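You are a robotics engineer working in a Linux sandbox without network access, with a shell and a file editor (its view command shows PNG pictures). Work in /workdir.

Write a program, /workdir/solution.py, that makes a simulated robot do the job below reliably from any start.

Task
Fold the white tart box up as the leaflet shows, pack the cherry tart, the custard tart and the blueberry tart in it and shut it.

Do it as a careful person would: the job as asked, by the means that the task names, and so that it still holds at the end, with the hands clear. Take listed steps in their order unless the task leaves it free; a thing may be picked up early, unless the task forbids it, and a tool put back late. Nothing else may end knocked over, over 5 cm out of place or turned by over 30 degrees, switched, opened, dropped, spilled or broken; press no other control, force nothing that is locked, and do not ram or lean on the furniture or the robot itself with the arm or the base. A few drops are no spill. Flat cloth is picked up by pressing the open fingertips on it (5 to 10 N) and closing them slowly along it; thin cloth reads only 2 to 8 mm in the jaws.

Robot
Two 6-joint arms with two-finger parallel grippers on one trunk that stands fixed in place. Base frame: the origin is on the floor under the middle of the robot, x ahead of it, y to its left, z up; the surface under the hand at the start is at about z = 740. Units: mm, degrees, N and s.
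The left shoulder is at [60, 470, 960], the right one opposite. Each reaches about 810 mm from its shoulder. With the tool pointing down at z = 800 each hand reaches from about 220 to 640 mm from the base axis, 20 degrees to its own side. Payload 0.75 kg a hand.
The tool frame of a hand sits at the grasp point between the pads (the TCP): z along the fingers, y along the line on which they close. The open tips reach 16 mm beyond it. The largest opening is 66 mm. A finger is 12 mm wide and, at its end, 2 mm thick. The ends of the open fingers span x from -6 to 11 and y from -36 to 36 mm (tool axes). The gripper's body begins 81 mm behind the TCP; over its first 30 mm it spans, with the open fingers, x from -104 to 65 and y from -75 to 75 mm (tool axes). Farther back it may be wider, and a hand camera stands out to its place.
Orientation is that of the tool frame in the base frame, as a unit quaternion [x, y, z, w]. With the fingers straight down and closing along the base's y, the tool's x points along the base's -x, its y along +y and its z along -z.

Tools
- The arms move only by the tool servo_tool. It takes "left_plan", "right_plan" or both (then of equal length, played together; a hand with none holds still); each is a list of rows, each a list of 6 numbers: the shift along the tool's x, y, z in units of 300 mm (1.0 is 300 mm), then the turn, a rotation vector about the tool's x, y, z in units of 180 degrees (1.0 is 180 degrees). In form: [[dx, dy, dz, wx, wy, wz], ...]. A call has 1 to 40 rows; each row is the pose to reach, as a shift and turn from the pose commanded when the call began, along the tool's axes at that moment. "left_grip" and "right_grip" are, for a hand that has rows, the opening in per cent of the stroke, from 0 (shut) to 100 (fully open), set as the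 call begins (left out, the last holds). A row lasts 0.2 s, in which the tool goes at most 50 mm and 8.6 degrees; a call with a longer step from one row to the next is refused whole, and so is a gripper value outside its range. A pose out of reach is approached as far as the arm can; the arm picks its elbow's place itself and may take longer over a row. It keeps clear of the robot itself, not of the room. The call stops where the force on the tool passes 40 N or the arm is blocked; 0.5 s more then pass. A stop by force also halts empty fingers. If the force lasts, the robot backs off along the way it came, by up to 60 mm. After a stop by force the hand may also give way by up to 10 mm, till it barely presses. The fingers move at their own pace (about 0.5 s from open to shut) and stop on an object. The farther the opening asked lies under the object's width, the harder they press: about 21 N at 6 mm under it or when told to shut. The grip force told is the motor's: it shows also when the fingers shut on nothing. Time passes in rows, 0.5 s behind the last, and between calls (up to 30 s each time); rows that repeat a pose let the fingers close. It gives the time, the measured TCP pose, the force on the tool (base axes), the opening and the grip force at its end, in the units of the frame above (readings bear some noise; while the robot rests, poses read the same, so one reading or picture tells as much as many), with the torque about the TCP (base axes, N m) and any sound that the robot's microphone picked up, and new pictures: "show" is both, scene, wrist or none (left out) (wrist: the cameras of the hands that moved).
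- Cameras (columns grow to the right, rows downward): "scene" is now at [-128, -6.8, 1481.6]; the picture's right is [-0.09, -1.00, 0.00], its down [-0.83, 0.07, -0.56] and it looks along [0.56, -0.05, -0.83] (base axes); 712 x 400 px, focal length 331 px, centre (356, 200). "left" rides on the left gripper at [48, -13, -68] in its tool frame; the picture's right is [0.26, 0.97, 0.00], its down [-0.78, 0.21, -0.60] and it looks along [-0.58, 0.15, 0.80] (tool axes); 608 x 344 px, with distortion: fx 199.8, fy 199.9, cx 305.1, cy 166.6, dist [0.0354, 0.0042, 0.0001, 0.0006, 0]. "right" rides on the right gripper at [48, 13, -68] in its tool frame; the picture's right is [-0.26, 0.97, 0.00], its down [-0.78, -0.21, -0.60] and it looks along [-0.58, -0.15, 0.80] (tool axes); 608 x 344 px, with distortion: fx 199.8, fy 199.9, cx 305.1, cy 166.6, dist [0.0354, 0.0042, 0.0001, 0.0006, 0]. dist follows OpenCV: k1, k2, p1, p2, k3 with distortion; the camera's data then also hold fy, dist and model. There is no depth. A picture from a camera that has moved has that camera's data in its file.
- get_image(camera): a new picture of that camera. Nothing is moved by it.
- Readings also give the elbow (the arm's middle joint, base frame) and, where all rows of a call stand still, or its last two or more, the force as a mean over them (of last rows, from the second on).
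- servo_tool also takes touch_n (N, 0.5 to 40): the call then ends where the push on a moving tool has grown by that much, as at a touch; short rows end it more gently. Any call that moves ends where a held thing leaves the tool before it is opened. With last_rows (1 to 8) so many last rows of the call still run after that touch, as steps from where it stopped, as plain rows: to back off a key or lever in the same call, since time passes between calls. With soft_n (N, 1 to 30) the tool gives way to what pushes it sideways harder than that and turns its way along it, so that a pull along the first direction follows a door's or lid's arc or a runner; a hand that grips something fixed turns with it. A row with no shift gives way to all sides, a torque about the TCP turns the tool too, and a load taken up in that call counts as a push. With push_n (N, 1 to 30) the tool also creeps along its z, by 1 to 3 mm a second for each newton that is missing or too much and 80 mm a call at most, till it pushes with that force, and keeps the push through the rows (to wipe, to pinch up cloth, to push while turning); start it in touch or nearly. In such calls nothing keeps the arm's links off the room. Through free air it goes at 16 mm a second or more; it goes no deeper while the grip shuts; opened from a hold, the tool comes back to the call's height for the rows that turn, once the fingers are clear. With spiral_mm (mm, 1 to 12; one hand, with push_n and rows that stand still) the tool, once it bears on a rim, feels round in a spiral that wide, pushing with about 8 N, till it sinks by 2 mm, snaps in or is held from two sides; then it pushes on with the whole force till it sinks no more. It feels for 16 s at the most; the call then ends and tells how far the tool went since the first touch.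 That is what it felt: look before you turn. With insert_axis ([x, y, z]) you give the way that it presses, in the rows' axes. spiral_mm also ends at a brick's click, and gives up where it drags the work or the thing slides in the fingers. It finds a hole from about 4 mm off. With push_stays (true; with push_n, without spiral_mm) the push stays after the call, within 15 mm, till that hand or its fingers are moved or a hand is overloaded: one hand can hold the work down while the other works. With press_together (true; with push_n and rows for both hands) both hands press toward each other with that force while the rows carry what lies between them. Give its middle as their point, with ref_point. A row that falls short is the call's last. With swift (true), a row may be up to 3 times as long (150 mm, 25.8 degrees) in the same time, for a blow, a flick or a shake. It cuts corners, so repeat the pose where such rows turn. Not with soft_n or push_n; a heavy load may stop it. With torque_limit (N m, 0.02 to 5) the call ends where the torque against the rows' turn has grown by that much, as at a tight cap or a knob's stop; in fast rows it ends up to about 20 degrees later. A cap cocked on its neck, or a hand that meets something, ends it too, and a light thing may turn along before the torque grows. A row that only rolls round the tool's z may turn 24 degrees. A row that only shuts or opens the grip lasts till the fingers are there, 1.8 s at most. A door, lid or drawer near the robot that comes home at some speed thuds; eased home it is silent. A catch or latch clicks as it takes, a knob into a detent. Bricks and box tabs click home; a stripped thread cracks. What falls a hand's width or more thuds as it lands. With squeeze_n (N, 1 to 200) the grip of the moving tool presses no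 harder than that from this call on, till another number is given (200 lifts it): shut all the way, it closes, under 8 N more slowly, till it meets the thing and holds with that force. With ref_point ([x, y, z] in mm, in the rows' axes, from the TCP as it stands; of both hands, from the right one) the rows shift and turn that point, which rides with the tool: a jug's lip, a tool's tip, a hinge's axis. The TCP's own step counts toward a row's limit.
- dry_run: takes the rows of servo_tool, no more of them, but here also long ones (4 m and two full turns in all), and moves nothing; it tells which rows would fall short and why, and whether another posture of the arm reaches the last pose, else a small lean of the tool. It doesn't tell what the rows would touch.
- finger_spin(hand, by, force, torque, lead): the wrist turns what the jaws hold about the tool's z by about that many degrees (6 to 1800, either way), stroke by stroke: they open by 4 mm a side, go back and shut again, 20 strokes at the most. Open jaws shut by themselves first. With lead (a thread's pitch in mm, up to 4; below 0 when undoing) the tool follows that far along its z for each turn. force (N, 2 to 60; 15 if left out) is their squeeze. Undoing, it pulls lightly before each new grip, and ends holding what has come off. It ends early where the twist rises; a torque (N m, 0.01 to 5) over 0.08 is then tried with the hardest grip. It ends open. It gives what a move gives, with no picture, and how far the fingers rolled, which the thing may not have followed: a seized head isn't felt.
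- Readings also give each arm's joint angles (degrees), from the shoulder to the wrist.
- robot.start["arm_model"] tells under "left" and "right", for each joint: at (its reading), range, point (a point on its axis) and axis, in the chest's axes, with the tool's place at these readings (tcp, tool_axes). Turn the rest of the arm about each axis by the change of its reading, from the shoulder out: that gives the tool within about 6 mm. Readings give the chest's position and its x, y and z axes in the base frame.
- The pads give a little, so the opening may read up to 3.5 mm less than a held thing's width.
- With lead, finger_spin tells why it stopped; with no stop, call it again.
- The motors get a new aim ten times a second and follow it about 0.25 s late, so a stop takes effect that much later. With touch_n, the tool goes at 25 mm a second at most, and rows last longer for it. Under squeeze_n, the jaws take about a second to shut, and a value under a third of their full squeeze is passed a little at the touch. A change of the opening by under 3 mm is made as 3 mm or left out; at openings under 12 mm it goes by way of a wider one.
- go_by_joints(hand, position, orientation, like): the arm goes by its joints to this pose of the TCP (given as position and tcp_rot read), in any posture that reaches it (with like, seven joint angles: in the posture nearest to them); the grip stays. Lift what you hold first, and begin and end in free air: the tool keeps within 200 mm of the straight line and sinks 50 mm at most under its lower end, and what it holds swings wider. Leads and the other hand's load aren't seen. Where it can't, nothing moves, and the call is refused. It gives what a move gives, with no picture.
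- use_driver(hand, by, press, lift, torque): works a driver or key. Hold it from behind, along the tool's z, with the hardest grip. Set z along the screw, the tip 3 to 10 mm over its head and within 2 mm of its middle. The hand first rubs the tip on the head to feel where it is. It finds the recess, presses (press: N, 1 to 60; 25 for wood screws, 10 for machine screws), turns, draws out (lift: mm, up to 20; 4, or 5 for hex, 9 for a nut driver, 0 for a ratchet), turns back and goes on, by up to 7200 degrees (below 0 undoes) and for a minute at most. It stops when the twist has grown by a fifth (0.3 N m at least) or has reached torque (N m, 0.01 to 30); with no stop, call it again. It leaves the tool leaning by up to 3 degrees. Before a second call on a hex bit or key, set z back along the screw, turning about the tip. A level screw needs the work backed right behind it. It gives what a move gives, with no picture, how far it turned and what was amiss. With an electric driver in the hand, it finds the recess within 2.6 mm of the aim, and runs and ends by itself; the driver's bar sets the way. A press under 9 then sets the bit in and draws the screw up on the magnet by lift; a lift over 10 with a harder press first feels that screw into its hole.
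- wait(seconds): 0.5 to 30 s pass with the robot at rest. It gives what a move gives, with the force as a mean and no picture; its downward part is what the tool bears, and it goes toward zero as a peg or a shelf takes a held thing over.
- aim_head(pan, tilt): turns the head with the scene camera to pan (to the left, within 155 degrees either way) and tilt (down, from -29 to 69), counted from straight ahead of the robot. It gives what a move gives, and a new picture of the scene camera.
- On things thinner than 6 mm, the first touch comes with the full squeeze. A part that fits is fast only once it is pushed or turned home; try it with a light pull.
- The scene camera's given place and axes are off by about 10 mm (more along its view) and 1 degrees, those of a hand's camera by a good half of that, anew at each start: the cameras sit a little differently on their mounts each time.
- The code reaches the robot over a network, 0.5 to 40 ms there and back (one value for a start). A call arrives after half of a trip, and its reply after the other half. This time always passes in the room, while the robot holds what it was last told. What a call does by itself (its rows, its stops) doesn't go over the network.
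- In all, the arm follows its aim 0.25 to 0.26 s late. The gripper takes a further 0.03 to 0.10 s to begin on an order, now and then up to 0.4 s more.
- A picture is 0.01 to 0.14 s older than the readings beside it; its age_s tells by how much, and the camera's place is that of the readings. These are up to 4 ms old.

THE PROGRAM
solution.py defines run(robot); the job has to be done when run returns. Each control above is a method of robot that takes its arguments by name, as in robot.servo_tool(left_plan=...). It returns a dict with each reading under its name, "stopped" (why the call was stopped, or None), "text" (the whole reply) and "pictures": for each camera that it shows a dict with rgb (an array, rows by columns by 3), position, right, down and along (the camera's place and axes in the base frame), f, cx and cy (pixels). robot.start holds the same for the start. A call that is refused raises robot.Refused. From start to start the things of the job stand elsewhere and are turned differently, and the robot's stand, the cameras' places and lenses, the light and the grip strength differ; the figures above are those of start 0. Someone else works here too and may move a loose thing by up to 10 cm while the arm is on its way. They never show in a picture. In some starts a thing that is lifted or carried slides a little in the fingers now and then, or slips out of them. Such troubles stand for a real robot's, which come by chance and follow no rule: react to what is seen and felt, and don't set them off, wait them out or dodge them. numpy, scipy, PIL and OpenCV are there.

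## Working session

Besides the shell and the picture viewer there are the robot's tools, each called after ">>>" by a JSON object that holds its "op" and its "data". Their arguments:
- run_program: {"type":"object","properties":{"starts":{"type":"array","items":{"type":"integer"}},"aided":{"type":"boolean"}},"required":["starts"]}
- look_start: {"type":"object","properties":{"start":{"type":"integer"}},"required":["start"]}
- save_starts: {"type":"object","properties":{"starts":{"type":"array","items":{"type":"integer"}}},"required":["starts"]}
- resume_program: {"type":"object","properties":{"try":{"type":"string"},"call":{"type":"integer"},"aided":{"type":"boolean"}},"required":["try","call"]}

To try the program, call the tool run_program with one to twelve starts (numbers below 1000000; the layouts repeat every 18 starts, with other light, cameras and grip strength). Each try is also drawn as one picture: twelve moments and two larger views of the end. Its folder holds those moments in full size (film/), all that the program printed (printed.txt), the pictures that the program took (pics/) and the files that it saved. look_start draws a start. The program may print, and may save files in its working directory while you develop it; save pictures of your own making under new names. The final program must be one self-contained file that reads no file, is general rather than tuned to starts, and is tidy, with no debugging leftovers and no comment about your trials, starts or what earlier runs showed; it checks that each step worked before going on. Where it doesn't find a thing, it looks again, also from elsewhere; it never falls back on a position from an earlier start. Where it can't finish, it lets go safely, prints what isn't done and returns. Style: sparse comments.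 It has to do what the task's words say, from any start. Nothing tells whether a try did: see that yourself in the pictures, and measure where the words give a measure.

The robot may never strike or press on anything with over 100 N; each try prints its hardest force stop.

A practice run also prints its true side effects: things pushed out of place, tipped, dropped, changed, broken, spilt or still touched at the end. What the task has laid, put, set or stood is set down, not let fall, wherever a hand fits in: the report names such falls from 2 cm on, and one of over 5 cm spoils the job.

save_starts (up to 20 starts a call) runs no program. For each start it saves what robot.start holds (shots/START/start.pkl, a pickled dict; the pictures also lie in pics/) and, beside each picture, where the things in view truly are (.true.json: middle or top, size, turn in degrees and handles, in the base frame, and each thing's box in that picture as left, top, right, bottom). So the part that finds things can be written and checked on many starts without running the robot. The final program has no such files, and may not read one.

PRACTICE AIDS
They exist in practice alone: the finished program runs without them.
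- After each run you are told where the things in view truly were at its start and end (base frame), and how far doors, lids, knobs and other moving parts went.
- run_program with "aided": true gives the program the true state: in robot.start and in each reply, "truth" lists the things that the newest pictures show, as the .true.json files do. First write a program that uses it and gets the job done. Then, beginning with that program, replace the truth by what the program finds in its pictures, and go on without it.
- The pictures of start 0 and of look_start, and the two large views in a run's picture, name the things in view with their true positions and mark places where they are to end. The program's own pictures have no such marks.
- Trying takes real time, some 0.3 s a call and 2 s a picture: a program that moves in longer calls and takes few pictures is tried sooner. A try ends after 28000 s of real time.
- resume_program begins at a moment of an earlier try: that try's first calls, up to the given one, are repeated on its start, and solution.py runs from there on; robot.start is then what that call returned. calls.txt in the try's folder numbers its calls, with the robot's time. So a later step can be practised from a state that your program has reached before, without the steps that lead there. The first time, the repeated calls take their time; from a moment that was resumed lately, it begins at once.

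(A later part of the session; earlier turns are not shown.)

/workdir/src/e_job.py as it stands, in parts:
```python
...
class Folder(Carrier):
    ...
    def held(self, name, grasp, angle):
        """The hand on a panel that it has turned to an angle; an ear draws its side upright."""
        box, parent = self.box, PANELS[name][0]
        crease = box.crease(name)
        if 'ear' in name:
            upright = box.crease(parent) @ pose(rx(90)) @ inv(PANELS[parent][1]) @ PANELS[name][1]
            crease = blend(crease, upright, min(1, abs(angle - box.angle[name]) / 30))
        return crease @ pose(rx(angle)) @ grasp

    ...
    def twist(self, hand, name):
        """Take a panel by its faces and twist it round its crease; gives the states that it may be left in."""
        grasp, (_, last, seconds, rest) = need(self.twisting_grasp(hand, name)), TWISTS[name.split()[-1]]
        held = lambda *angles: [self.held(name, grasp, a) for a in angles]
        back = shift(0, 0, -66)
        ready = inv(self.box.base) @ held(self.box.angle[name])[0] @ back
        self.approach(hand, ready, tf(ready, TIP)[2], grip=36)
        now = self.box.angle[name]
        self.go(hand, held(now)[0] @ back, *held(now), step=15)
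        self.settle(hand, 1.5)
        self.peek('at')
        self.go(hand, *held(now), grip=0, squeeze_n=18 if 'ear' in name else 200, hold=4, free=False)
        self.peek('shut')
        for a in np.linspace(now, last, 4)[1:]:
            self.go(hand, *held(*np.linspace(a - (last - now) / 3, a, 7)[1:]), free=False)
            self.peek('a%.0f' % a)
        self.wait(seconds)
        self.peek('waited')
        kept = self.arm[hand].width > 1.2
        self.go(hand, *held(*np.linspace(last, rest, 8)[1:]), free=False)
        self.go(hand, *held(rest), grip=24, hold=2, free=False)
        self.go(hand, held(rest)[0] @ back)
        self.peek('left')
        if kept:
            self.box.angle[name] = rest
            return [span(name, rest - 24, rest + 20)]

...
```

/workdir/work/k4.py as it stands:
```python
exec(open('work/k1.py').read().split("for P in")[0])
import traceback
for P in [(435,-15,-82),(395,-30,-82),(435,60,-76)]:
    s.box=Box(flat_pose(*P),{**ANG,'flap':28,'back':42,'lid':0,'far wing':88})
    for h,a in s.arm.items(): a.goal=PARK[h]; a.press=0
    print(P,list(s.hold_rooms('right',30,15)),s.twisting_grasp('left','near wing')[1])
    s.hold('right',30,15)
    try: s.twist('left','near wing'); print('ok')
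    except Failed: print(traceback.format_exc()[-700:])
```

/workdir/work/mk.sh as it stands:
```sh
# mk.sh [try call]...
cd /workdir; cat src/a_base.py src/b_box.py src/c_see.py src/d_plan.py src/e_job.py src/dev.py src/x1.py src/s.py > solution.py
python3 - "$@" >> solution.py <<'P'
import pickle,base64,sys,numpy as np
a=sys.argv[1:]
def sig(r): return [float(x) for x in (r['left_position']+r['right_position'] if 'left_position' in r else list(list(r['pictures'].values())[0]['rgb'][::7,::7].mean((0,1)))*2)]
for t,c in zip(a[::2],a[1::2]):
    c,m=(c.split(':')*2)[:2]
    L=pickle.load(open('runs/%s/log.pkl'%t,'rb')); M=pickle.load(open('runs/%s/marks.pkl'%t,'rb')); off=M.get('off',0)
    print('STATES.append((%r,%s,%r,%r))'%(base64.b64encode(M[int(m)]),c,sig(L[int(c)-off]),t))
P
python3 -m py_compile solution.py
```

```bash
cd /workdir && sed -i "s/if 'ear' in name:/if name.endswith('ear'):/; s/squeeze_n=18 if 'ear' in name else 200/squeeze_n=18 if name.endswith('ear') else 200/" src/e_job.py && export OMP_NUM_THREADS=1; python3 work/k4.py; time python3 work/fake.py 0 0,1,2,3,5,8 -v 2>&1 | cut -c1-520
```

```text
(435, -15, -82) [np.float32(372.35037), np.float64(45.1125010512238)] 24.01886892816971
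ok
(395, -30, -82) [np.float32(292.35037), np.float64(72.61723919116733)] 0.7028275185719579
ok
(435, 60, -76) [np.float32(378.51532), np.float64(-99.0385968116818)] 6.1851277244589795
ok
0:0 t20 [405 266 -23]ch(355,37) cu(522,-59) bl(615,45) | SV FS bl:l(560,65)42/42 cu:r(590,-190)16/16 ch:r(545,-255)8/8 bl:l(635,160)24/24 [435 20 -70 g28] SV NS IW FFE [395 -30 -82 g93] NFE FW FBE NBE BW F FW NW F P ch:r(364,4)8/8 cu:r(374,-65)8/8 bl:l(423,-26)24/24 L 
1:0 t6 [388 39 -96]ch(397,-339) cu(274,-266) bl(498,-368) | SV FS SV NS IW FFE NFE FW FBE NBE BW F FW NW F P ch:r(366,80)24/24 cu:r(358,10)8/8 bl:r(415,36)16/16 L 
2:0 t5 [395 27 -72]ch(568,-279) cu(444,-247) bl(316,-269) | SV FS SV NS IW FFE cu:r(365,-310)8/8 [395 -30 -82 g78] NFE FW FBE NBE BW F FW NW F P ch:r(364,4)8/8 cu:r(374,-65)8/8 bl:r(423,-26)8/8 L 
3:0 t20 [462 34 -107]ch(267,-274) cu(369,-310) bl(545,-369) | SV FS drag[382 94 -107 g49] [435 20 -70 g50] SV NS IW FFE [395 -30 -82 g50] NFE FW FBE NBE BW F FW NW F P ch:r(364,4)8/8 cu:r(374,-65)8/8 bl:r(423,-26)8/8 L 
5:0 t19 [316 259 -57]ch(455,-103) cu(569,186) bl(546,27) | SV FS ch:r(590,-190)8/8 bl:l(565,85)24/24 [435 20 -70 g74] SV NS IW FFE [395 -30 -82 g79] NFE FW FBE NBE BW F FW NW F P ch:r(364,4)8/8 cu:l(374,-65)16/16 bl:l(423,-26)16/16 L 
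8:0 t17 [397 5 -94]ch(278,-252) cu(487,-296) bl(589,-265) | SV FS drag[377 25 -94 g81] [435 20 -70 g56] SV NS IW FFE [395 -30 -82 g56] NFE FW cu:r(515,-280)8/8 FBE NBE BW F FW NW F P ch:r(364,4)8/8 cu:r(374,-65)8/8 bl:r(423,-26)8/8 L 
failed [] of 6 carries 4.333333333333333
real	0m48.727s
user	1m26.360s
sys	0m0.179s
```

```bash
cd /workdir && bash work/mk.sh
```

```text
(no output)
```

>>> {"op": "run_program", "data": {"starts": [1,2,8], "aided": true}}

```text
start 1: the program ran to its end; ended at 361 s after 218 calls; force stops 0; side effects: none; picture: runs/093_start1/film.png
truly, at the start (base frame, mm): white tart box middle [388.0, 39.0, 741.0], turned -6.0 degrees; cherry tart middle [397.0, -339.0, 751.0], turned 87.0 degrees; white tart box inside top [388.0, 41.0, 743.0], turned -6.0 degrees; custard tart middle [274.0, -266.0, 751.0], turned -176.0 degrees; blueberry tart middle [498.0, -368.0, 751.0], turned -64.0 degrees; white tart box left side middle [278.0, 51.0, 741.0], turned to -0.0 degrees (shut 90.0, open 0.0); white tart box left front ear middle [265.0, -63.0, 741.0], turned to -0.0 degrees (shut 90.0, open 0.0); white tart box left back ear middle [290.0, 166.0, 741.0], turned to 0.0 degrees (shut 90.0, open 0.0); white tart box front wall middle [375.0, -76.0, 741.0], turned to -0.0 degrees (shut 90.0, open 0.0); white tart box wall top middle [372.0, -105.0, 741.0], turned to -0.0 degrees (shut 90.0, open 0.0); white tart box back wall middle [400.0, 154.0, 741.0], turned to -0.0 degrees (shut 90.0, open 0.0); white tart box inner wall middle [369.0, -135.0, 741.0], turned to -0.0 degrees (shut 90.0, open 0.0); white tart box right side middle [498.0, 28.0, 741.0], turned to -0.0 degrees (shut 90.0, open 0.0); white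 tart box right front ear middle [485.0, -87.0, 741.0], turned to -0.0 degrees (shut 90.0, open 0.0); white tart box right back ear middle [510.0, 142.0, 741.0], turned to 0.0 degrees (shut 90.0, open 0.0); white tart box left lid wing middle [312.0, 278.0, 741.0], turned to 0.0 degrees (shut 90.0, open 0.0)
truly, at the end (base frame, mm): white tart box middle [388.0, 37.0, 741.0], turned -6.0 degrees; cherry tart middle [397.0, -339.0, 751.0], turned 87.0 degrees; white tart box inside top [388.0, 39.0, 743.0], turned -6.0 degrees; custard tart middle [274.0, -266.0, 751.0], turned -176.0 degrees; blueberry tart middle [498.0, -368.0, 751.0], turned -64.0 degrees; white tart box lid flap middle [416.0, 301.0, 893.0], turned to 59.3 degrees (shut 90.0, open 0.0); white tart box left lid wing middle [328.0, 236.0, 840.0], turned to 85.2 degrees (shut 90.0, open 0.0); white tart box lid middle [409.0, 236.0, 822.0], turned to 1.7 degrees (shut 90.0, open 0.0); white tart box right lid wing middle [489.0, 218.0, 840.0], turned to 84.7 degrees (shut 90.0, open 0.0); white tart box left back ear middle [290.0, 163.0, 742.0], turned to 0.0 degrees (shut 90.0, open 0.0); white tart box back wall middle [400.0, 147.0, 757.0], turned to 34.6 degrees (shut 90.0, open 0.0); white tart box inner wall middle [370.0, -137.0, 742.0], turned to -0.0 degrees (shut 90.0, open 0.0); white tart box wall top middle [373.0, -108.0, 742.0], turned to -0.0 degrees (shut 90.0, open 0.0); white tart box right back ear middle [510.0, 140.0, 742.0], turned to 0.0 degrees (shut 90.0, open 0.0); white tart box front wall middle [376.0, -78.0, 742.0], turned to 0.1 degrees (shut 90.0, open 0.0); white tart box left front ear middle [266.0, -66.0, 742.0], turned to 0.1 degrees (shut 90.0, open 0.0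)
truly, parts that move: white tart box left side turns from 90 (shut) to 0 (open) degrees: -0 at the start, -0 to -0 on the way, 0 at the end; white tart box left front ear turns from 90 (shut) to 0 (open) degrees: -0 at the start, -0 to 0.1 on the way, 0.1 at the end; white tart box left back ear turns from 90 (shut) to 0 (open) degrees: 0 at the start, 0 to 0 on the way, 0 at the end; white tart box front wall turns from 90 (shut) to 0 (open) degrees: -0 at the start, -0 to 0.1 on the way, 0.1 at the end; white tart box wall top turns from 90 (shut) to 0 (open) degrees: -0 at the start, -0 to -0 on the way, -0 at the end; white tart box back wall turns from 90 (shut) to 0 (open) degrees: -0 at the start, -0 to 90.2 on the way, 34.6 at the end; white tart box inner wall turns from 90 (shut) to 0 (open) degrees: -0 at the start, -0 to -0 on the way, -0 at the end; white tart box right side turns from 90 (shut) to 0 (open) degrees: -0 at the start, -0 to -0 on the way, 0 at the end
] m[-1.  1.  2.] w0/25
    153 a48 d(1 5 -0.1) fla=-3 nw=47 l F[-2. -4.  2.] m[ 0. -1. -1.] w2/33 r F[ 2. -0. 21.] m[-1.  1.  2.] w0/25
    155 a97 d(1 5 -0.1) fla=-3 nw=96 l F[-0. -1. -0.] m[1. 0. 0.] w2/33 r F[ 3. -1. 23.] m[-1.  1.  2.] w0/25
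    157 a145 d(1 5 -0.1) fla=-23 nw=143 l F[-1. -0.  1.] m[1. 1. 1.] w2/33 r F[ 2. -1. 23.] m[-1.  1.  2.] w0/25
    159 waited d(1 5 -0.3) fla=-22 nw=143 l F[-0.  0. -1.] m[1. 1. 1.] w2/33 r F[ 2. -1. 22.] m[-1.  1.  2.] w0/25
    163 left d(0 5 -0.1) fla=-4 nw=85 l F[0. 1. 0.] m[0. 0. 0.] w24/0 r F[ 3. -1. 22.] m[-1.  1.  2.] w0/25
# 164 (389 38 -96) nw=85 err [-5.7  1.1  0.4] sh0.77 SAW fla=33/-4
== 165 fold the flap t442
# 168 (389 38 -96) err [-4.8  0.9  0.1] sh0.75 SAW fla=33/-4
    171 at d(0 5 -0.1) fla=-4 nw=85 l F[-1.  1. -1.] m[ 0. -0. -1.] w36/0 r F[ 2. -1. 22.] m[-1.  1.  2.] w0/25
    173 shut d(0 5 -0.1) fla=-4 nw=85 l F[-0.  0. -0.] m[ 0. -0. -0.] w0/26 r F[ 2. -1. 22.] m[-1.  1.  2.] w0/25
    175 a62 d(0 5 -0.1) fla=-4 nw=85 l F[-0. -0. -0.] m[-0.  0.  2.] w0/25 r F[ 2. -1. 22.] m[-1.  1.  2.] w0/25
    177 a92 d(0 5 -0.1) fla=-4 nw=85 l F[-1. -1.  0.] m[ 1. -0.  1.] w0/26 r F[ 3. -1. 22.] m[-1.  1.  2.] w0/25
    179 a122 d(0 5 -0.1) fla=-4 nw=85 l F[1. 1. 0.] m[1. 1. 1.] w0/26 r F[ 2. -1. 22.] m[-1.  1.  2.] w0/24
    181 waited d(0 5 -0.1) fla=-4 nw=85 l F[ 0.  0. -0.] m[1. 1. 1.] w0/26 r F[ 2. -1. 22.] m[-1.  1.  2.] w0/25
    185 left d(0 5 -0.1) fla=-4 nw=85 l F[-0.  1.  0.] m[-1. -1.  0.] w24/0 r F[ 2. -1. 20.] m[-1.  1.  2.] w0/25
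# 186 (389 38 -96) bac=37 lid=1 fla=-4 err [-5.   0.2  0.1] sh0.87
    196 at d(1 5 -0.0) fla=-4 nw=85 l F[ 1.  1. -0.] m[-0. -1. -1.] w36/0 r F[ 2. -1. 22.] m[-1.  1.  2.] w0/25
    198 shut d(1 5 -0.0) nw=85 l F[ 0. -0. -0.] m[ 0. -1. -0.] w2/33 r F[ 2. -1. 22.] m[-1.  1.  2.] w0/26
    200 a40 d(1 5 -0.2) lid=3 fla=39 nw=85 l F[-0. -0.  2.] m[0. 1. 1.] w2/33 r F[ 1.  1. 22.] m[-1.  1.  2.] w0/25
    202 a81 d(1 5 -0.1) lid=4 fla=79 nw=85 l F[-0. -0. -1.] m[1. 0. 1.] w2/33 r F[ 1. -0. 21.] m[-2.  1.  2.] w0/25
    204 a122 d(1 5 -0.1) lid=4 fla=120 nw=85 l F[0. 1. 1.] m[1. 1. 0.] w2/33 r F[ 2. -1. 22.] m[-2.  1.  2.] w0/25
    206 waited d(1 5 -0.1) lid=4 fla=120 nw=85 l F[ 0.  1. -0.] m[1. 1. 0.] w2/34 r F[ 1. -0. 22.] m[-2.  1.  2.] w0/25
    210 left d(1 5 -0.0) bac=35 fla=59 nw=85 l F[ 1. -0. -2.] m[-0.  0. -2.] w24/0 r F[ 2.  0. 21.] m[-2.  1.  2.] w0/25
# 211 (389 39 -96) fla=59 err [-4.6  0.7 -0. ] sh0.85
    218 end d(2 4 -0.3) nw=85
calls 218 real 575

start 2: the program ran to its end; ended at 393 s after 239 calls; force stops 0; side effects: none; picture: runs/093_start2/film.png
truly, at the start (base frame, mm): white tart box middle [395.0, 27.0, 741.0], turned 18.0 degrees; cherry tart middle [568.0, -279.0, 751.0], turned 30.0 degrees; white tart box inside top [394.0, 29.0, 743.0], turned 18.0 degrees; custard tart middle [444.0, -247.0, 751.0], turned 32.0 degrees; blueberry tart middle [316.0, -269.0, 751.0], turned 1.0 degrees; white tart box back wall middle [358.0, 137.0, 741.0], turned to -0.0 degrees (shut 90.0, open 0.0); white tart box left back ear middle [254.0, 101.0, 741.0], turned to 0.0 degrees (shut 90.0, open 0.0); white tart box left side middle [290.0, -8.0, 741.0], turned to -0.0 degrees (shut 90.0, open 0.0); white tart box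 inner wall middle [450.0, -139.0, 741.0], turned to -0.0 degrees (shut 90.0, open 0.0); white tart box right back ear middle [463.0, 171.0, 741.0], turned to 0.0 degrees (shut 90.0, open 0.0); white tart box right side middle [500.0, 62.0, 741.0], turned to -0.0 degrees (shut 90.0, open 0.0); white tart box lid middle [323.0, 242.0, 741.0], turned to 0.0 degrees (shut 90.0, open 0.0); white tart box left front ear middle [326.0, -117.0, 741.0], turned to -0.0 degrees (shut 90.0, open 0.0); white tart box wall top middle [441.0, -111.0, 741.0], turned to -0.0 degrees (shut 90.0, open 0.0); white tart box left lid wing middle [227.0, 213.0, 741.0], turned to 0.0 degrees (shut 90.0, open 0.0); white tart box front wall middle [431.0, -83.0, 741.0], turned to -0.0 degrees (shut 90.0, open 0.0)
truly, at the end (base frame, mm): white tart box middle [429.0, 19.0, 741.0], turned 18.0 degrees; cherry tart middle [568.0, -279.0, 751.0], turned 30.0 degrees; white tart box inside top [428.0, 21.0, 743.0], turned 18.0 degrees; custard tart middle [444.0, -247.0, 751.0], turned 32.0 degrees; blueberry tart middle [316.0, -269.0, 751.0], turned 1.0 degrees; white tart box lid flap middle [343.0, 277.0, 888.0], turned to 57.3 degrees (shut 90.0, open 0.0); white tart box lid middle [365.0, 211.0, 819.0], turned to -0.6 degrees (shut 90.0, open 0.0); white tart box right lid wing middle [445.0, 229.0, 838.0], turned to 85.0 degrees (shut 90.0, open 0.0); white tart box left lid wing middle [291.0, 178.0, 838.0], turned to 85.4 degrees (shut 90.0, open 0.0); white tart box back wall middle [394.0, 125.0, 757.0], turned to 34.6 degrees (shut 90.0, open 0.0); white tart box left front ear middle [360.0, -125.0, 742.0], turned to 0.0 degrees (shut 90.0, open 0.0); white tart box right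 back ear middle [498.0, 163.0, 742.0], turned to 0.1 degrees (shut 90.0, open 0.0); white tart box inner wall middle [484.0, -147.0, 742.0], turned to -0.0 degrees (shut 90.0, open 0.0); white tart box left back ear middle [288.0, 94.0, 742.0], turned to 0.0 degrees (shut 90.0, open 0.0); white tart box wall top middle [475.0, -119.0, 742.0], turned to -0.0 degrees (shut 90.0, open 0.0); white tart box front wall middle [465.0, -91.0, 742.0], turned to 0.0 degrees (shut 90.0, open 0.0)
truly, parts that move: white tart box back wall turns from 90 (shut) to 0 (open) degrees: -0 at the start, -0 to 89.5 on the way, 34.6 at the end; white tart box left back ear turns from 90 (shut) to 0 (open) degrees: 0 at the start, 0 to 0 on the way, 0 at the end; white tart box left side turns from 90 (shut) to 0 (open) degrees: -0 at the start, -0 to -0 on the way, 0 at the end; white tart box inner wall turns from 90 (shut) to 0 (open) degrees: -0 at the start, -0 to -0 on the way, -0 at the end; white tart box right back ear turns from 90 (shut) to 0 (open) degrees: 0 at the start, 0 to 0.1 on the way, 0.1 at the end; white tart box right side turns from 90 (shut) to 0 (open) degrees: -0 at the start, -0 to -0 on the way, 0 at the end; white tart box lid turns from 90 (shut) to 0 (open) degrees: 0 at the start, -6.5 to 17.8 on the way, -0.6 at the end; white tart box left front ear turns from 90 (shut) to 0 (open) degrees: -0 at the start, -0 to 0.1 on the way, 0 at the end
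0. -1.  0.] w2/26 r F[ 1. -3. 22.] m[-1. -0. -2.] w0/20
    172 a97 d(-1 1 0.3) bac=36 lid=5 fla=-4 nw=95 l F[-2. -1.  2.] m[-0. -2. -0.] w2/26 r F[ 1. -2. 21.] m[-1. -0. -2.] w0/20
    174 a145 d(2 2 1.0) lid=-2 fla=-26 nw=134 l F[-5. -2.  2.] m[-0. -6. -1.] w3/26 r F[ 2. -0. 20.] m[ 1.  1. -2.] w0/20
    176 waited d(2 2 0.9) bac=42 lid=-6 fla=-26 nw=136 l F[-5. -2.  2.] m[-0. -4. -1.] w3/26 r F[ 1. -2. 20.] m[ 2.  2. -2.] w0/20
    180 left d(2 2 0.9) lid=-3 fla=-4 nw=81 l F[ 0. -0. -2.] m[-2.  0. -0.] w24/0 r F[ 0. -2. 20.] m[ 1.  2. -2.] w0/20
# 181 (430 20 -71) nw=81 err [-0.8  0.6 -0.2] sh0.85 SAW fla=28/-4
# 185 (430 20 -71) err [-1.1  0.4 -0.2] sh0.83 SAW fla=27/-4
    190 at d(1 1 0.2) fla=-4 l F[-1. -0.  0.] m[-0. -1. -0.] w36/0 r F[ 1. -1. 20.] m[ 1.  2. -2.] w0/21
    192 shut d(0 1 0.2) fla=-4 l F[1. 1. 0.] m[-1.  0. -0.] w2/25 r F[ 2. -2. 20.] m[ 1.  2. -2.] w0/20
    194 a103 d(0 1 0.2) fla=-4 nw=102 l F[-4. -1.  2.] m[-1. -0. -0.] w2/26 r F[ 1. -2. 20.] m[ 1.  2. -2.] w0/20
    196 a124 d(0 1 0.2) fla=-4 nw=123 l F[-0.  1. -1.] m[-1. -1. -0.] w2/25 r F[ 1. -2. 20.] m[ 1.  2. -2.] w0/20
    198 a145 d(0 1 0.2) fla=-20 nw=143 l F[-5. -2.  3.] m[-1. -2. -0.] w2/26 r F[ 1. -0. 20.] m[ 2.  2. -2.] w0/21
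    200 waited d(1 1 0.0) fla=-20 nw=143 l F[-5. -1.  3.] m[-0. -1. -0.] w2/26 r F[ 1. -1. 20.] m[ 2.  2. -2.] w0/20
    204 left d(1 1 0.3) fla=-4 nw=85 l F[0. 1. 1.] m[0. 1. 0.] w24/0 r F[ 1. -1. 20.] m[ 2.  2. -2.] w0/20
# 205 (430 20 -71) nw=85 err [-1.6  0.4 -0.3] sh0.85 SAW fla=26/-4
== 206 fold the flap t552
# 210 (430 20 -71) err [-1.   0.8 -0.1] sh0.73 SAW fla=24/-4
    216 at d(1 1 0.3) fla=-3 l F[ 1. -0.  0.] m[ 1. -1. -0.] w36/0 r F[ 1. -1. 20.] m[ 2.  2. -2.] w0/21
    218 shut d(1 0 0.2) lid=-0 l F[1. 0. 0.] m[ 2. -2. -0.] w2/26 r F[ 1. -1. 19.] m[ 1.  2. -2.] w0/20
    220 a57 d(1 1 -0.2) lid=0 fla=55 l F[-0. -3.  2.] m[ 2. -1. -0.] w2/26 r F[ 1.  0. 19.] m[ 1.  2. -2.] w0/21
    222 a89 d(1 1 -0.2) lid=1 fla=87 l F[-0. -3.  0.] m[ 1. -2. -1.] w2/26 r F[ 0. -0. 20.] m[ 1.  2. -2.] w0/20
    224 a122 d(1 1 -0.2) lid=1 fla=120 l F[-1. -2.  0.] m[ 3. -2.  2.] w2/26 r F[ 0. -1. 20.] m[ 1.  2. -2.] w0/20
    226 waited d(1 1 -0.2) lid=1 fla=120 l F[-0. -1.  1.] m[ 3. -2.  2.] w2/26 r F[ 1. -1. 20.] m[ 1.  2. -2.] w0/20
    230 left d(0 1 -0.2) bac=35 lid=-0 fla=57 l F[ 0. -0.  0.] m[ 1. -1. -1.] w24/0 r F[ 1. -1. 20.] m[ 1.  2. -2.] w0/21
# 231 (430 20 -72) fla=57 err [-0.4 -0.1  0.2] sh0.86
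    239 end d(1 -1 -0.2)
calls 239 real 644

start 8: the program ran to its end; ended at 358 s after 218 calls; force stops 0; side effects: none; picture: runs/093_start8/film.png
truly, at the start (base frame, mm): white tart box middle [397.0, 5.0, 741.0], turned -4.0 degrees; cherry tart middle [278.0, -252.0, 751.0], turned 103.0 degrees; white tart box inside top [397.0, 6.0, 743.0], turned -4.0 degrees; custard tart middle [487.0, -296.0, 751.0], turned 114.0 degrees; blueberry tart middle [589.0, -265.0, 751.0], turned 117.0 degrees; white tart box left side middle [286.0, 12.0, 741.0], turned to -0.0 degrees (shut 90.0, open 0.0); white tart box left back ear middle [294.0, 127.0, 741.0], turned to 0.0 degrees (shut 90.0, open 0.0); white tart box left front ear middle [279.0, -103.0, 741.0], turned to -0.0 degrees (shut 90.0, open 0.0); white tart box back wall middle [404.0, 120.0, 741.0], turned to -0.0 degrees (shut 90.0, open 0.0); white tart box inner wall middle [385.0, -170.0, 741.0], turned to -0.0 degrees (shut 90.0, open 0.0); white tart box front wall middle [389.0, -111.0, 741.0], turned to -0.0 degrees (shut 90.0, open 0.0); white tart box wall top middle [387.0, -141.0, 741.0], turned to -0.0 degrees (shut 90.0, open 0.0); white tart box left lid wing middle [312.0, 240.0, 741.0], turned to 0.0 degrees (shut 90.0, open 0.0); white tart box right side middle [507.0, -3.0, 741.0], turned to -0.0 degrees (shut 90.0, open 0.0); white tart box lid middle [411.0, 230.0, 741.0], turned to 0.0 degrees (shut 90.0, open 0.0); white tart box right back ear middle [514.0, 112.0, 741.0], turned to 0.0 degrees (shut 90.0, open 0.0)
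truly, at the end (base frame, mm): white tart box middle [396.0, 2.0, 741.0], turned -3.0 degrees; cherry tart middle [278.0, -252.0, 751.0], turned 103.0 degrees; white tart box inside top [396.0, 4.0, 743.0], turned -3.0 degrees; custard tart middle [487.0, -296.0, 751.0], turned 114.0 degrees; blueberry tart middle [589.0, -265.0, 751.0], turned 117.0 degrees; white tart box lid flap middle [412.0, 267.0, 894.0], turned to 57.5 degrees (shut 90.0, open 0.0); white tart box left lid wing middle [326.0, 198.0, 840.0], turned to 84.5 degrees (shut 90.0, open 0.0); white tart box lid middle [408.0, 202.0, 821.0], turned to 4.5 degrees (shut 90.0, open 0.0); white tart box right lid wing middle [489.0, 188.0, 840.0], turned to 83.9 degrees (shut 90.0, open 0.0); white tart box inner wall middle [386.0, -173.0, 742.0], turned to -0.0 degrees (shut 90.0, open 0.0); white tart box wall top middle [387.0, -143.0, 742.0], turned to -0.0 degrees (shut 90.0, open 0.0); white tart box left back ear middle [293.0, 124.0, 742.0], turned to 0.0 degrees (shut 90.0, open 0.0); white tart box back wall middle [403.0, 113.0, 756.0], turned to 32.8 degrees (shut 90.0, open 0.0); white tart box left front ear middle [279.0, -106.0, 742.0], turned to 0.0 degrees (shut 90.0, open 0.0); white tart box front wall middle [389.0, -114.0, 742.0], turned to 0.0 degrees (shut 90.0, open 0.0); white tart box right front ear middle [500.0, -119.0, 742.0], turned to 0.0 degrees (shut 90.0, open 0.0)
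truly, parts that move: white tart box left side turns from 90 (shut) to 0 (open) degrees: -0 at the start, -0 to -0 on the way, 0 at the end; white tart box left back ear turns from 90 (shut) to 0 (open) degrees: 0 at the start, 0 to 0 on the way, 0 at the end; white tart box left front ear turns from 90 (shut) to 0 (open) degrees: -0 at the start, -0 to -0 on the way, 0 at the end; white tart box back wall turns from 90 (shut) to 0 (open) degrees: -0 at the start, -0 to 89.6 on the way, 32.8 at the end; white tart box inner wall turns from 90 (shut) to 0 (open) degrees: -0 at the start, -0 to -0 on the way, -0 at the end; white tart box front wall turns from 90 (shut) to 0 (open) degrees: -0 at the start, -0 to -0 on the way, 0 at the end; white tart box wall top turns from 90 (shut) to 0 (open) degrees: -0 at the start, -0 to -0 on the way, -0 at the end; white tart box left lid wing turns from 90 (shut) to 0 (open) degrees: 0 at the start, -0.3 to 141.8 on the way, 84.5 at the end
-0.1) bac=34 lid=6 fla=-4 nw=94 fw=84 l F[ 1.  1. -1.] m[ 1.  0. -0.] w2/32 r F[ 3. -2. 22.] m[ 1.  1. -1.] w0/24
    156 a145 d(3 3 -0.1) bac=34 lid=4 fla=-20 nw=142 fw=84 l F[ 0.  1. -1.] m[1. 2. 0.] w2/32 r F[ 2. -1. 20.] m[ 1.  1. -1.] w0/24
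    158 waited d(3 3 0.2) bac=34 fla=-20 nw=142 fw=84 l F[ 1.  1. -1.] m[1. 2. 1.] w2/32 r F[ 2. -1. 21.] m[ 1.  1. -1.] w0/24
    162 left d(2 3 0.1) lid=4 fla=-4 nw=84 fw=84 l F[1. 1. 0.] m[1. 2. 0.] w24/0 r F[ 2. -1. 21.] m[ 0.  0. -1.] w0/23
# 163 (397 3 -93) nw=84 err [-3.9  3.   0.2] sh0.71 SAW fla=35/-4
== 164 fold the flap t453
# 167 (397 3 -93) err [-2.7  3.6  0.1] sh0.71 SAW fla=33/-4
    172 at d(3 3 0.0) fla=-4 l F[ 1.  1. -1.] m[ 1. -0.  1.] w36/0 r F[ 1. -1. 21.] m[ 0.  0. -1.] w0/24
    174 shut d(3 3 0.0) fla=-4 l F[ 0.  0. -0.] m[ 1. -0.  1.] w0/26 r F[ 1. -1. 21.] m[ 0.  0. -1.] w0/23
    176 a62 d(3 3 0.0) fla=-4 l F[-0. -0. -2.] m[ 1. -2. -2.] w0/24 r F[ 1. -1. 21.] m[ 0.  0. -1.] w0/23
    178 a92 d(3 3 0.0) fla=-4 l F[-1. -0. -0.] m[-1. -1. -1.] w0/25 r F[ 2. -1. 21.] m[-0.  1. -1.] w0/24
    180 a122 d(3 3 0.0) fla=-4 l F[-0. -0. -1.] m[ 1. -1. -1.] w0/25 r F[ 2. -1. 20.] m[-0.  1. -1.] w0/23
    182 waited d(3 3 0.0) fla=-4 l F[-0.  0. -0.] m[ 1. -1. -1.] w0/25 r F[ 1. -1. 21.] m[-0.  1. -1.] w0/24
    186 left d(3 3 -0.1) bac=34 fla=-4 l F[0. 1. 1.] m[ 1.  1. -0.] w24/0 r F[ 2. -1. 20.] m[-0.  1. -1.] w0/23
# 187 (397 3 -93) bac=34 lid=3 fla=-4 err [-3.2  3.6  0.2] sh0.88 SAW fla=2/-4
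# 191 (397 3 -93) err [-2.8  2.8  0.1] sh0.72 SAW fla=2/-4
    196 at d(3 3 -0.1) lid=3 fla=-4 nw=84 l F[ 1.  0. -1.] m[ 0. -0. -1.] w36/0 r F[ 1. -0. 21.] m[-0.  1. -1.] w0/23
    198 shut d(3 3 -0.1) lid=4 nw=84 l F[0. 1. 0.] m[0. 1. 0.] w2/32 r F[ 1. -1. 21.] m[-0.  1. -1.] w0/23
    200 a42 d(3 3 0.1) bac=32 lid=5 fla=40 nw=84 l F[1. 2. 1.] m[0. 0. 0.] w2/32 r F[ 1. -1. 21.] m[-0.  0. -1.] w0/23
    202 a82 d(3 3 0.0) bac=32 lid=6 fla=80 nw=84 l F[ 0.  0. -0.] m[ 0. -0. -0.] w2/32 r F[ 1. -0. 21.] m[-0.  1. -1.] w0/24
    204 a122 d(3 3 0.0) bac=32 lid=6 fla=120 nw=84 l F[-1.  1. -2.] m[-0. -0. -0.] w2/32 r F[ 1. -1. 21.] m[-0.  0. -1.] w0/23
    206 waited d(3 3 0.0) bac=32 lid=6 fla=120 nw=84 l F[ 0.  1. -1.] m[-0. -0. -0.] w2/32 r F[ 1. -1. 21.] m[-0.  0. -1.] w0/23
    210 left d(2 3 0.2) bac=33 lid=5 fla=58 nw=84 l F[-1. -2. -0.] m[ 0. -2.  1.] w24/0 r F[ 0. -1. 21.] m[-0.  0. -1.] w0/23
# 211 (397 3 -93) fla=58 err [-3.   2.6 -0.1] sh0.81
    218 end d(4 3 -0.3) lid=4 fla=58 nw=84
calls 218 real 610
```

```bash
cd /workdir && for k in 1 2 8; do echo "--- $k"; sed 's/ r F\[.*//' runs/093_start$k/printed.txt | grep -v "sight\|survey" | head -42 | cut -c1-170; done
```

```text
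--- 1
# 28 (388 39 -96) err [-3.2 -5.7 -0.7] sh0.93
# 49 (388 39 -96) err [-9.6 -4.4 -0.4] sh0.93
# 52 (388 39 -96) err [-4.5  1.2  0. ] sh0.93
== 53 raise the back wall t116
== 53 fold the flap t116
  NOTE 74 stopped in row 2 (left hand): the held thing left the tool
# 84 (388 37 -96) fla=34 err [-4.3  0.9 -0. ] sh0.90
    102 under d(1 4 -0.0) fla=34 l F[-0.  1. -1.] m[-0.  1. -1.] w0/24
    104 lift d(1 4 -0.0) lid=2 fla=34 l F[ 0. -1. -1.] m[ 1.  0. -1.] w0/24
    106 lift d(1 4 -0.0) bac=5 lid=5 fla=36 l F[-1. -0. -1.] m[-0.  0. -0.] w0/25
    108 lift d(1 4 -0.0) bac=15 lid=14 fla=39 l F[-0. -0. -1.] m[-3.  1.  0.] w0/25
    110 lift d(1 4 -0.1) bac=15 lid=16 fla=34 l F[-1. -2. -1.] m[-1. -1.  1.] w0/24
    115 up d(1 4 -0.3) bac=90 lid=9 fla=34 l F[-1.  1. -0.] m[-1.  2. -0.] w66/0
    118 out d(1 5 -0.3) bac=38 lid=2 fla=34 l F[-0.  0. -0.] m[ 0. -0.  0.] w66/0
# 119 (389 37 -96) bac=38 lid=2 err [-4.3  1.5  0.3] sh0.78
== 120 fold the far wing t265
    126 at d(-0 4 -0.1) l F[ 1.  1. -2.] m[ 1. -1.  0.] w36/0
    128 shut d(-0 4 0.0) l F[-0.  3.  0.] m[ 1. -0.  0.] w2/33
    130 a48 d(-0 4 0.0) fw=46 l F[ 1. -1. -1.] m[-1.  1. -1.] w2/33
    132 a97 d(-0 4 0.0) lid=2 fla=32 fw=94 l F[ 1.  0. -2.] m[-0.  1. -1.] w2/33
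    134 a145 d(-0 4 0.2) lid=1 fla=-18 fw=142 l F[ 0. -1. -1.] m[-0.  1. -1.] w2/34
    136 waited d(-0 4 0.0) bac=39 lid=0 fla=-18 fw=142 l F[ 0. -0. -1.] m[-0.  1. -0.] w2/33
    140 left d(-0 4 0.0) lid=2 fla=-3 fw=85 l F[0. 1. 0.] m[-2.  1. -2.] w24/0
# 141 (389 38 -96) fw=85 err [-4.3  0.7  0.2] sh0.70 SAW fla=34/-3
== 142 fold the near wing t357
# 145 (389 38 -96) err [-4.6  1.5  0.1] sh0.69 SAW fla=34/-3
    149 at d(1 5 -0.1) fla=-3 l F[-0.  0. -2.] m[-0.  0. -0.] w36/0
    151 shut d(1 5 -0.1) fla=-3 l F[-0.  0. -0.] m[-0. -1. -1.] w2/33
    153 a48 d(1 5 -0.1) fla=-3 nw=47 l F[-2. -4.  2.] m[ 0. -1. -1.] w2/33
    155 a97 d(1 5 -0.1) fla=-3 nw=96 l F[-0. -1. -0.] m[1. 0. 0.] w2/33
    157 a145 d(1 5 -0.1) fla=-23 nw=143 l F[-1. -0.  1.] m[1. 1. 1.] w2/33
    159 waited d(1 5 -0.3) fla=-22 nw=143 l F[-0.  0. -1.] m[1. 1. 1.] w2/33
    163 left d(0 5 -0.1) fla=-4 nw=85 l F[0. 1. 0.] m[0. 0. 0.] w24/0
# 164 (389 38 -96) nw=85 err [-5.7  1.1  0.4] sh0.77 SAW fla=33/-4
== 165 fold the flap t442
# 168 (389 38 -96) err [-4.8  0.9  0.1] sh0.75 SAW fla=33/-4
    171 at d(0 5 -0.1) fla=-4 nw=85 l F[-1.  1. -1.] m[ 0. -0. -1.] w36/0
    173 shut d(0 5 -0.1) fla=-4 nw=85 l F[-0.  0. -0.] m[ 0. -0. -0.] w0/26
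    175 a62 d(0 5 -0.1) fla=-4 nw=85 l F[-0. -0. -0.] m[-0.  0.  2.] w0/25
    177 a92 d(0 5 -0.1) fla=-4 nw=85 l F[-1. -1.  0.] m[ 1. -0.  1.] w0/26
    179 a122 d(0 5 -0.1) fla=-4 nw=85 l F[1. 1. 0.] m[1. 1. 1.] w0/26
    181 waited d(0 5 -0.1) fla=-4 nw=85 l F[ 0.  0. -0.] m[1. 1. 1.] w0/26
--- 2
# 28 (395 27 -72) err [3.9 7.9 0.3] sh0.90
# 49 (395 27 -72) err [1.6 2.6 0.2] sh0.91
# 52 (395 27 -72) err [-0.8 -0.2  0.1] sh0.91
== 53 raise the back wall t122
== 53 fold the flap t122
# 80 (395 24 -71) fla=26 err [-0.4 -0.2 -0.1] sh0.91
  drag 84 to (434 24 -71)
    117 under d(0 1 0.2) l F[-1. -0. -2.] m[-2.  0. -0.] w0/18
    119 lift d(0 1 0.2) bac=2 lid=3 fla=29 l F[ 0.  0. -1.] m[ 0. -0.  1.] w0/18
    121 lift d(0 1 0.2) bac=6 lid=6 fla=32 l F[-1. -1. -0.] m[-1. -2.  1.] w0/19
    123 lift d(0 1 0.2) bac=16 lid=14 fla=37 l F[-1.  1.  0.] m[-1.  1.  2.] w0/18
    125 lift d(0 1 0.3) bac=16 lid=18 fla=29 l F[-0. -1.  0.] m[-2.  1.  1.] w0/19
    130 up d(0 2 0.0) bac=90 lid=11 fla=29 l F[-0.  0. -1.] m[ 0.  1. -0.] w66/0
    133 out d(0 2 0.0) bac=38 lid=4 l F[ 0. -1.  1.] m[ 0. -0.  0.] w66/0
# 134 (427 21 -72) bac=38 lid=4 err [-1.3 -0.1 -0.2] sh0.81
== 135 fold the far wing t294
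    143 at d(1 1 0.3) l F[-0. -0. -1.] m[-0. -0. -0.] w36/0
    145 shut d(1 1 0.2) l F[-0. -1. -0.] m[-0. -0. -0.] w2/26
    147 a48 d(1 1 0.2) fw=46 l F[-0.  0. -1.] m[-1.  2. -0.] w2/26
    149 a97 d(1 1 0.2) fw=96 l F[ 3.  0. -1.] m[-1.  2. -0.] w2/26
    151 a145 d(1 1 0.4) fla=-16 fw=142 l F[-1.  1.  0.] m[-1.  2.  0.] w2/26
    153 waited d(1 1 0.4) lid=3 fla=-16 fw=143 l F[ 1.  1. -1.] m[-1.  2.  0.] w2/26
    157 left d(1 1 0.2) lid=3 fla=-4 fw=85 l F[0. 1. 0.] m[-0.  1.  0.] w24/0
# 158 (427 21 -72) fw=85 err [-0.1  1.  -0.3] sh0.72 SAW fla=28/-4
== 159 fold the near wing t385
# 162 (427 21 -72) err [-0.5 -0.2 -0.3] sh0.66 SAW fla=28/-4
    166 at d(-0 1 0.3) fla=-4 l F[ 1.  0. -0.] m[-0.  1. -0.] w36/0
    168 shut d(-0 1 0.3) fla=-4 l F[-0. -0.  0.] m[-0.  1.  0.] w2/26
    170 a48 d(-1 1 0.3) fla=-4 nw=45 l F[ 3.  2. -3.] m[-0. -1.  0.] w2/26
    172 a97 d(-1 1 0.3) bac=36 lid=5 fla=-4 nw=95 l F[-2. -1.  2.] m[-0. -2. -0.] w2/26
    174 a145 d(2 2 1.0) lid=-2 fla=-26 nw=134 l F[-5. -2.  2.] m[-0. -6. -1.] w3/26
    176 waited d(2 2 0.9) bac=42 lid=-6 fla=-26 nw=136 l F[-5. -2.  2.] m[-0. -4. -1.] w3/26
    180 left d(2 2 0.9) lid=-3 fla=-4 nw=81 l F[ 0. -0. -2.] m[-2.  0. -0.] w24/0
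# 181 (430 20 -71) nw=81 err [-0.8  0.6 -0.2] sh0.85 SAW fla=28/-4
# 185 (430 20 -71) err [-1.1  0.4 -0.2] sh0.83 SAW fla=27/-4
    190 at d(1 1 0.2) fla=-4 l F[-1. -0.  0.] m[-0. -1. -0.] w36/0
    192 shut d(0 1 0.2) fla=-4 l F[1. 1. 0.] m[-1.  0. -0.] w2/25
    194 a103 d(0 1 0.2) fla=-4 nw=102 l F[-4. -1.  2.] m[-1. -0. -0.] w2/26
    196 a124 d(0 1 0.2) fla=-4 nw=123 l F[-0.  1. -1.] m[-1. -1. -0.] w2/25
    198 a145 d(0 1 0.2) fla=-20 nw=143 l F[-5. -2.  3.] m[-1. -2. -0.] w2/26
    200 waited d(1 1 0.0) fla=-20 nw=143 l F[-5. -1.  3.] m[-0. -1. -0.] w2/26
    204 left d(1 1 0.3) fla=-4 nw=85 l F[0. 1. 1.] m[0. 1. 0.] w24/0
--- 8
# 28 (397 5 -94) err [ 4.4  1.7 -0.1] sh0.95
# 48 (397 5 -94) err [0.8 5.7 0.3] sh0.95
# 51 (397 5 -94) err [-3.   2.3 -0.2] sh0.95
== 52 raise the back wall t114
== 52 fold the flap t114
  NOTE 71 stopped in row 2 (left hand): the held thing left the tool
# 81 (397 2 -94) fla=36 err [-2.9  2.4  0.1] sh0.94
    101 under d(3 3 -0.1) l F[-1. -0. -1.] m[-1.  2.  1.] w0/25
    103 lift d(3 3 -0.1) lid=2 l F[-0.  1. -1.] m[-0.  1.  2.] w0/25
    105 lift d(3 3 -0.1) bac=5 lid=5 fla=39 l F[-1. -1. -0.] m[-1. -0.  0.] w0/25
    107 lift d(3 3 -0.1) bac=15 lid=14 fla=42 l F[-1.  1.  0.] m[-1.  2.  2.] w0/26
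    109 lift d(2 3 -0.3) bac=15 lid=17 l F[-1. -1.  0.] m[-1.  0.  1.] w0/26
    114 up d(2 3 -0.2) bac=90 lid=12 l F[-1. -1.  0.] m[-0.  0. -0.] w66/0
    117 out d(2 3 -0.1) bac=38 lid=5 l F[-0.  0. -0.] m[ 1. -1.  1.] w66/0
# 118 (397 2 -94) bac=38 lid=5 err [-2.3  2.5  0.1] sh0.69
== 119 fold the far wing t266
    126 at d(3 3 -0.0) l F[-1. -2. -1.] m[1. 0. 0.] w36/0
    128 shut d(3 3 -0.0) l F[ 0.  1. -0.] m[1. 0. 0.] w2/32
    130 a48 d(3 3 -0.0) fw=46 l F[-1.  2. -0.] m[-1.  1. -1.] w2/32
    132 a97 d(2 3 -0.0) fla=21 fw=95 l F[ 0.  3. -0.] m[-1.  2. -0.] w2/32
    134 a145 d(2 3 0.1) lid=3 fla=-23 fw=140 l F[-1.  2. -1.] m[-3.  3. -1.] w2/32
    136 waited d(2 3 0.1) bac=39 lid=2 fla=-22 fw=141 l F[-0.  2. -1.] m[-3.  2. -1.] w2/32
    140 left d(2 3 0.1) lid=2 fla=-4 fw=84 l F[-0. -2. -1.] m[ 1. -0.  1.] w24/0
# 141 (397 3 -94) fw=84 err [-2.2  2.4  0. ] sh0.61 SAW fla=36/-4 SAW fw=88/84
== 142 fold the near wing t366
# 145 (397 3 -94) err [-2.8  2.8  0.1] sh0.64 SAW fla=36/-4
    148 at d(3 3 -0.1) fla=-4 fw=84 l F[-1. -0. -1.] m[ 0. -1.  0.] w36/0
    150 shut d(3 3 -0.1) fla=-4 fw=84 l F[-0. -1.  1.] m[ 0. -1.  0.] w2/32
    152 a48 d(3 3 -0.1) bac=33 lid=7 fla=-4 nw=47 fw=84 l F[-0. -2.  0.] m[-1. -0. -2.] w2/32
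    154 a97 d(3 3 -0.1) bac=34 lid=6 fla=-4 nw=94 fw=84 l F[ 1.  1. -1.] m[ 1.  0. -0.] w2/32
    156 a145 d(3 3 -0.1) bac=34 lid=4 fla=-20 nw=142 fw=84 l F[ 0.  1. -1.] m[1. 2. 0.] w2/32
    158 waited d(3 3 0.2) bac=34 fla=-20 nw=142 fw=84 l F[ 1.  1. -1.] m[1. 2. 1.] w2/32
    162 left d(2 3 0.1) lid=4 fla=-4 nw=84 fw=84 l F[1. 1. 0.] m[1. 2. 0.] w24/0
# 163 (397 3 -93) nw=84 err [-3.9  3.   0.2] sh0.71 SAW fla=35/-4
== 164 fold the flap t453
# 167 (397 3 -93) err [-2.7  3.6  0.1] sh0.71 SAW fla=33/-4
    172 at d(3 3 0.0) fla=-4 l F[ 1.  1. -1.] m[ 1. -0.  1.] w36/0
    174 shut d(3 3 0.0) fla=-4 l F[ 0.  0. -0.] m[ 1. -0.  1.] w0/26
    176 a62 d(3 3 0.0) fla=-4 l F[-0. -0. -2.] m[ 1. -2. -2.] w0/24
    178 a92 d(3 3 0.0) fla=-4 l F[-1. -0. -0.] m[-1. -1. -1.] w0/25
    180 a122 d(3 3 0.0) fla=-4 l F[-0. -0. -1.] m[ 1. -1. -1.] w0/25
    182 waited d(3 3 0.0) fla=-4 l F[-0.  0. -0.] m[ 1. -1. -1.] w0/25
```

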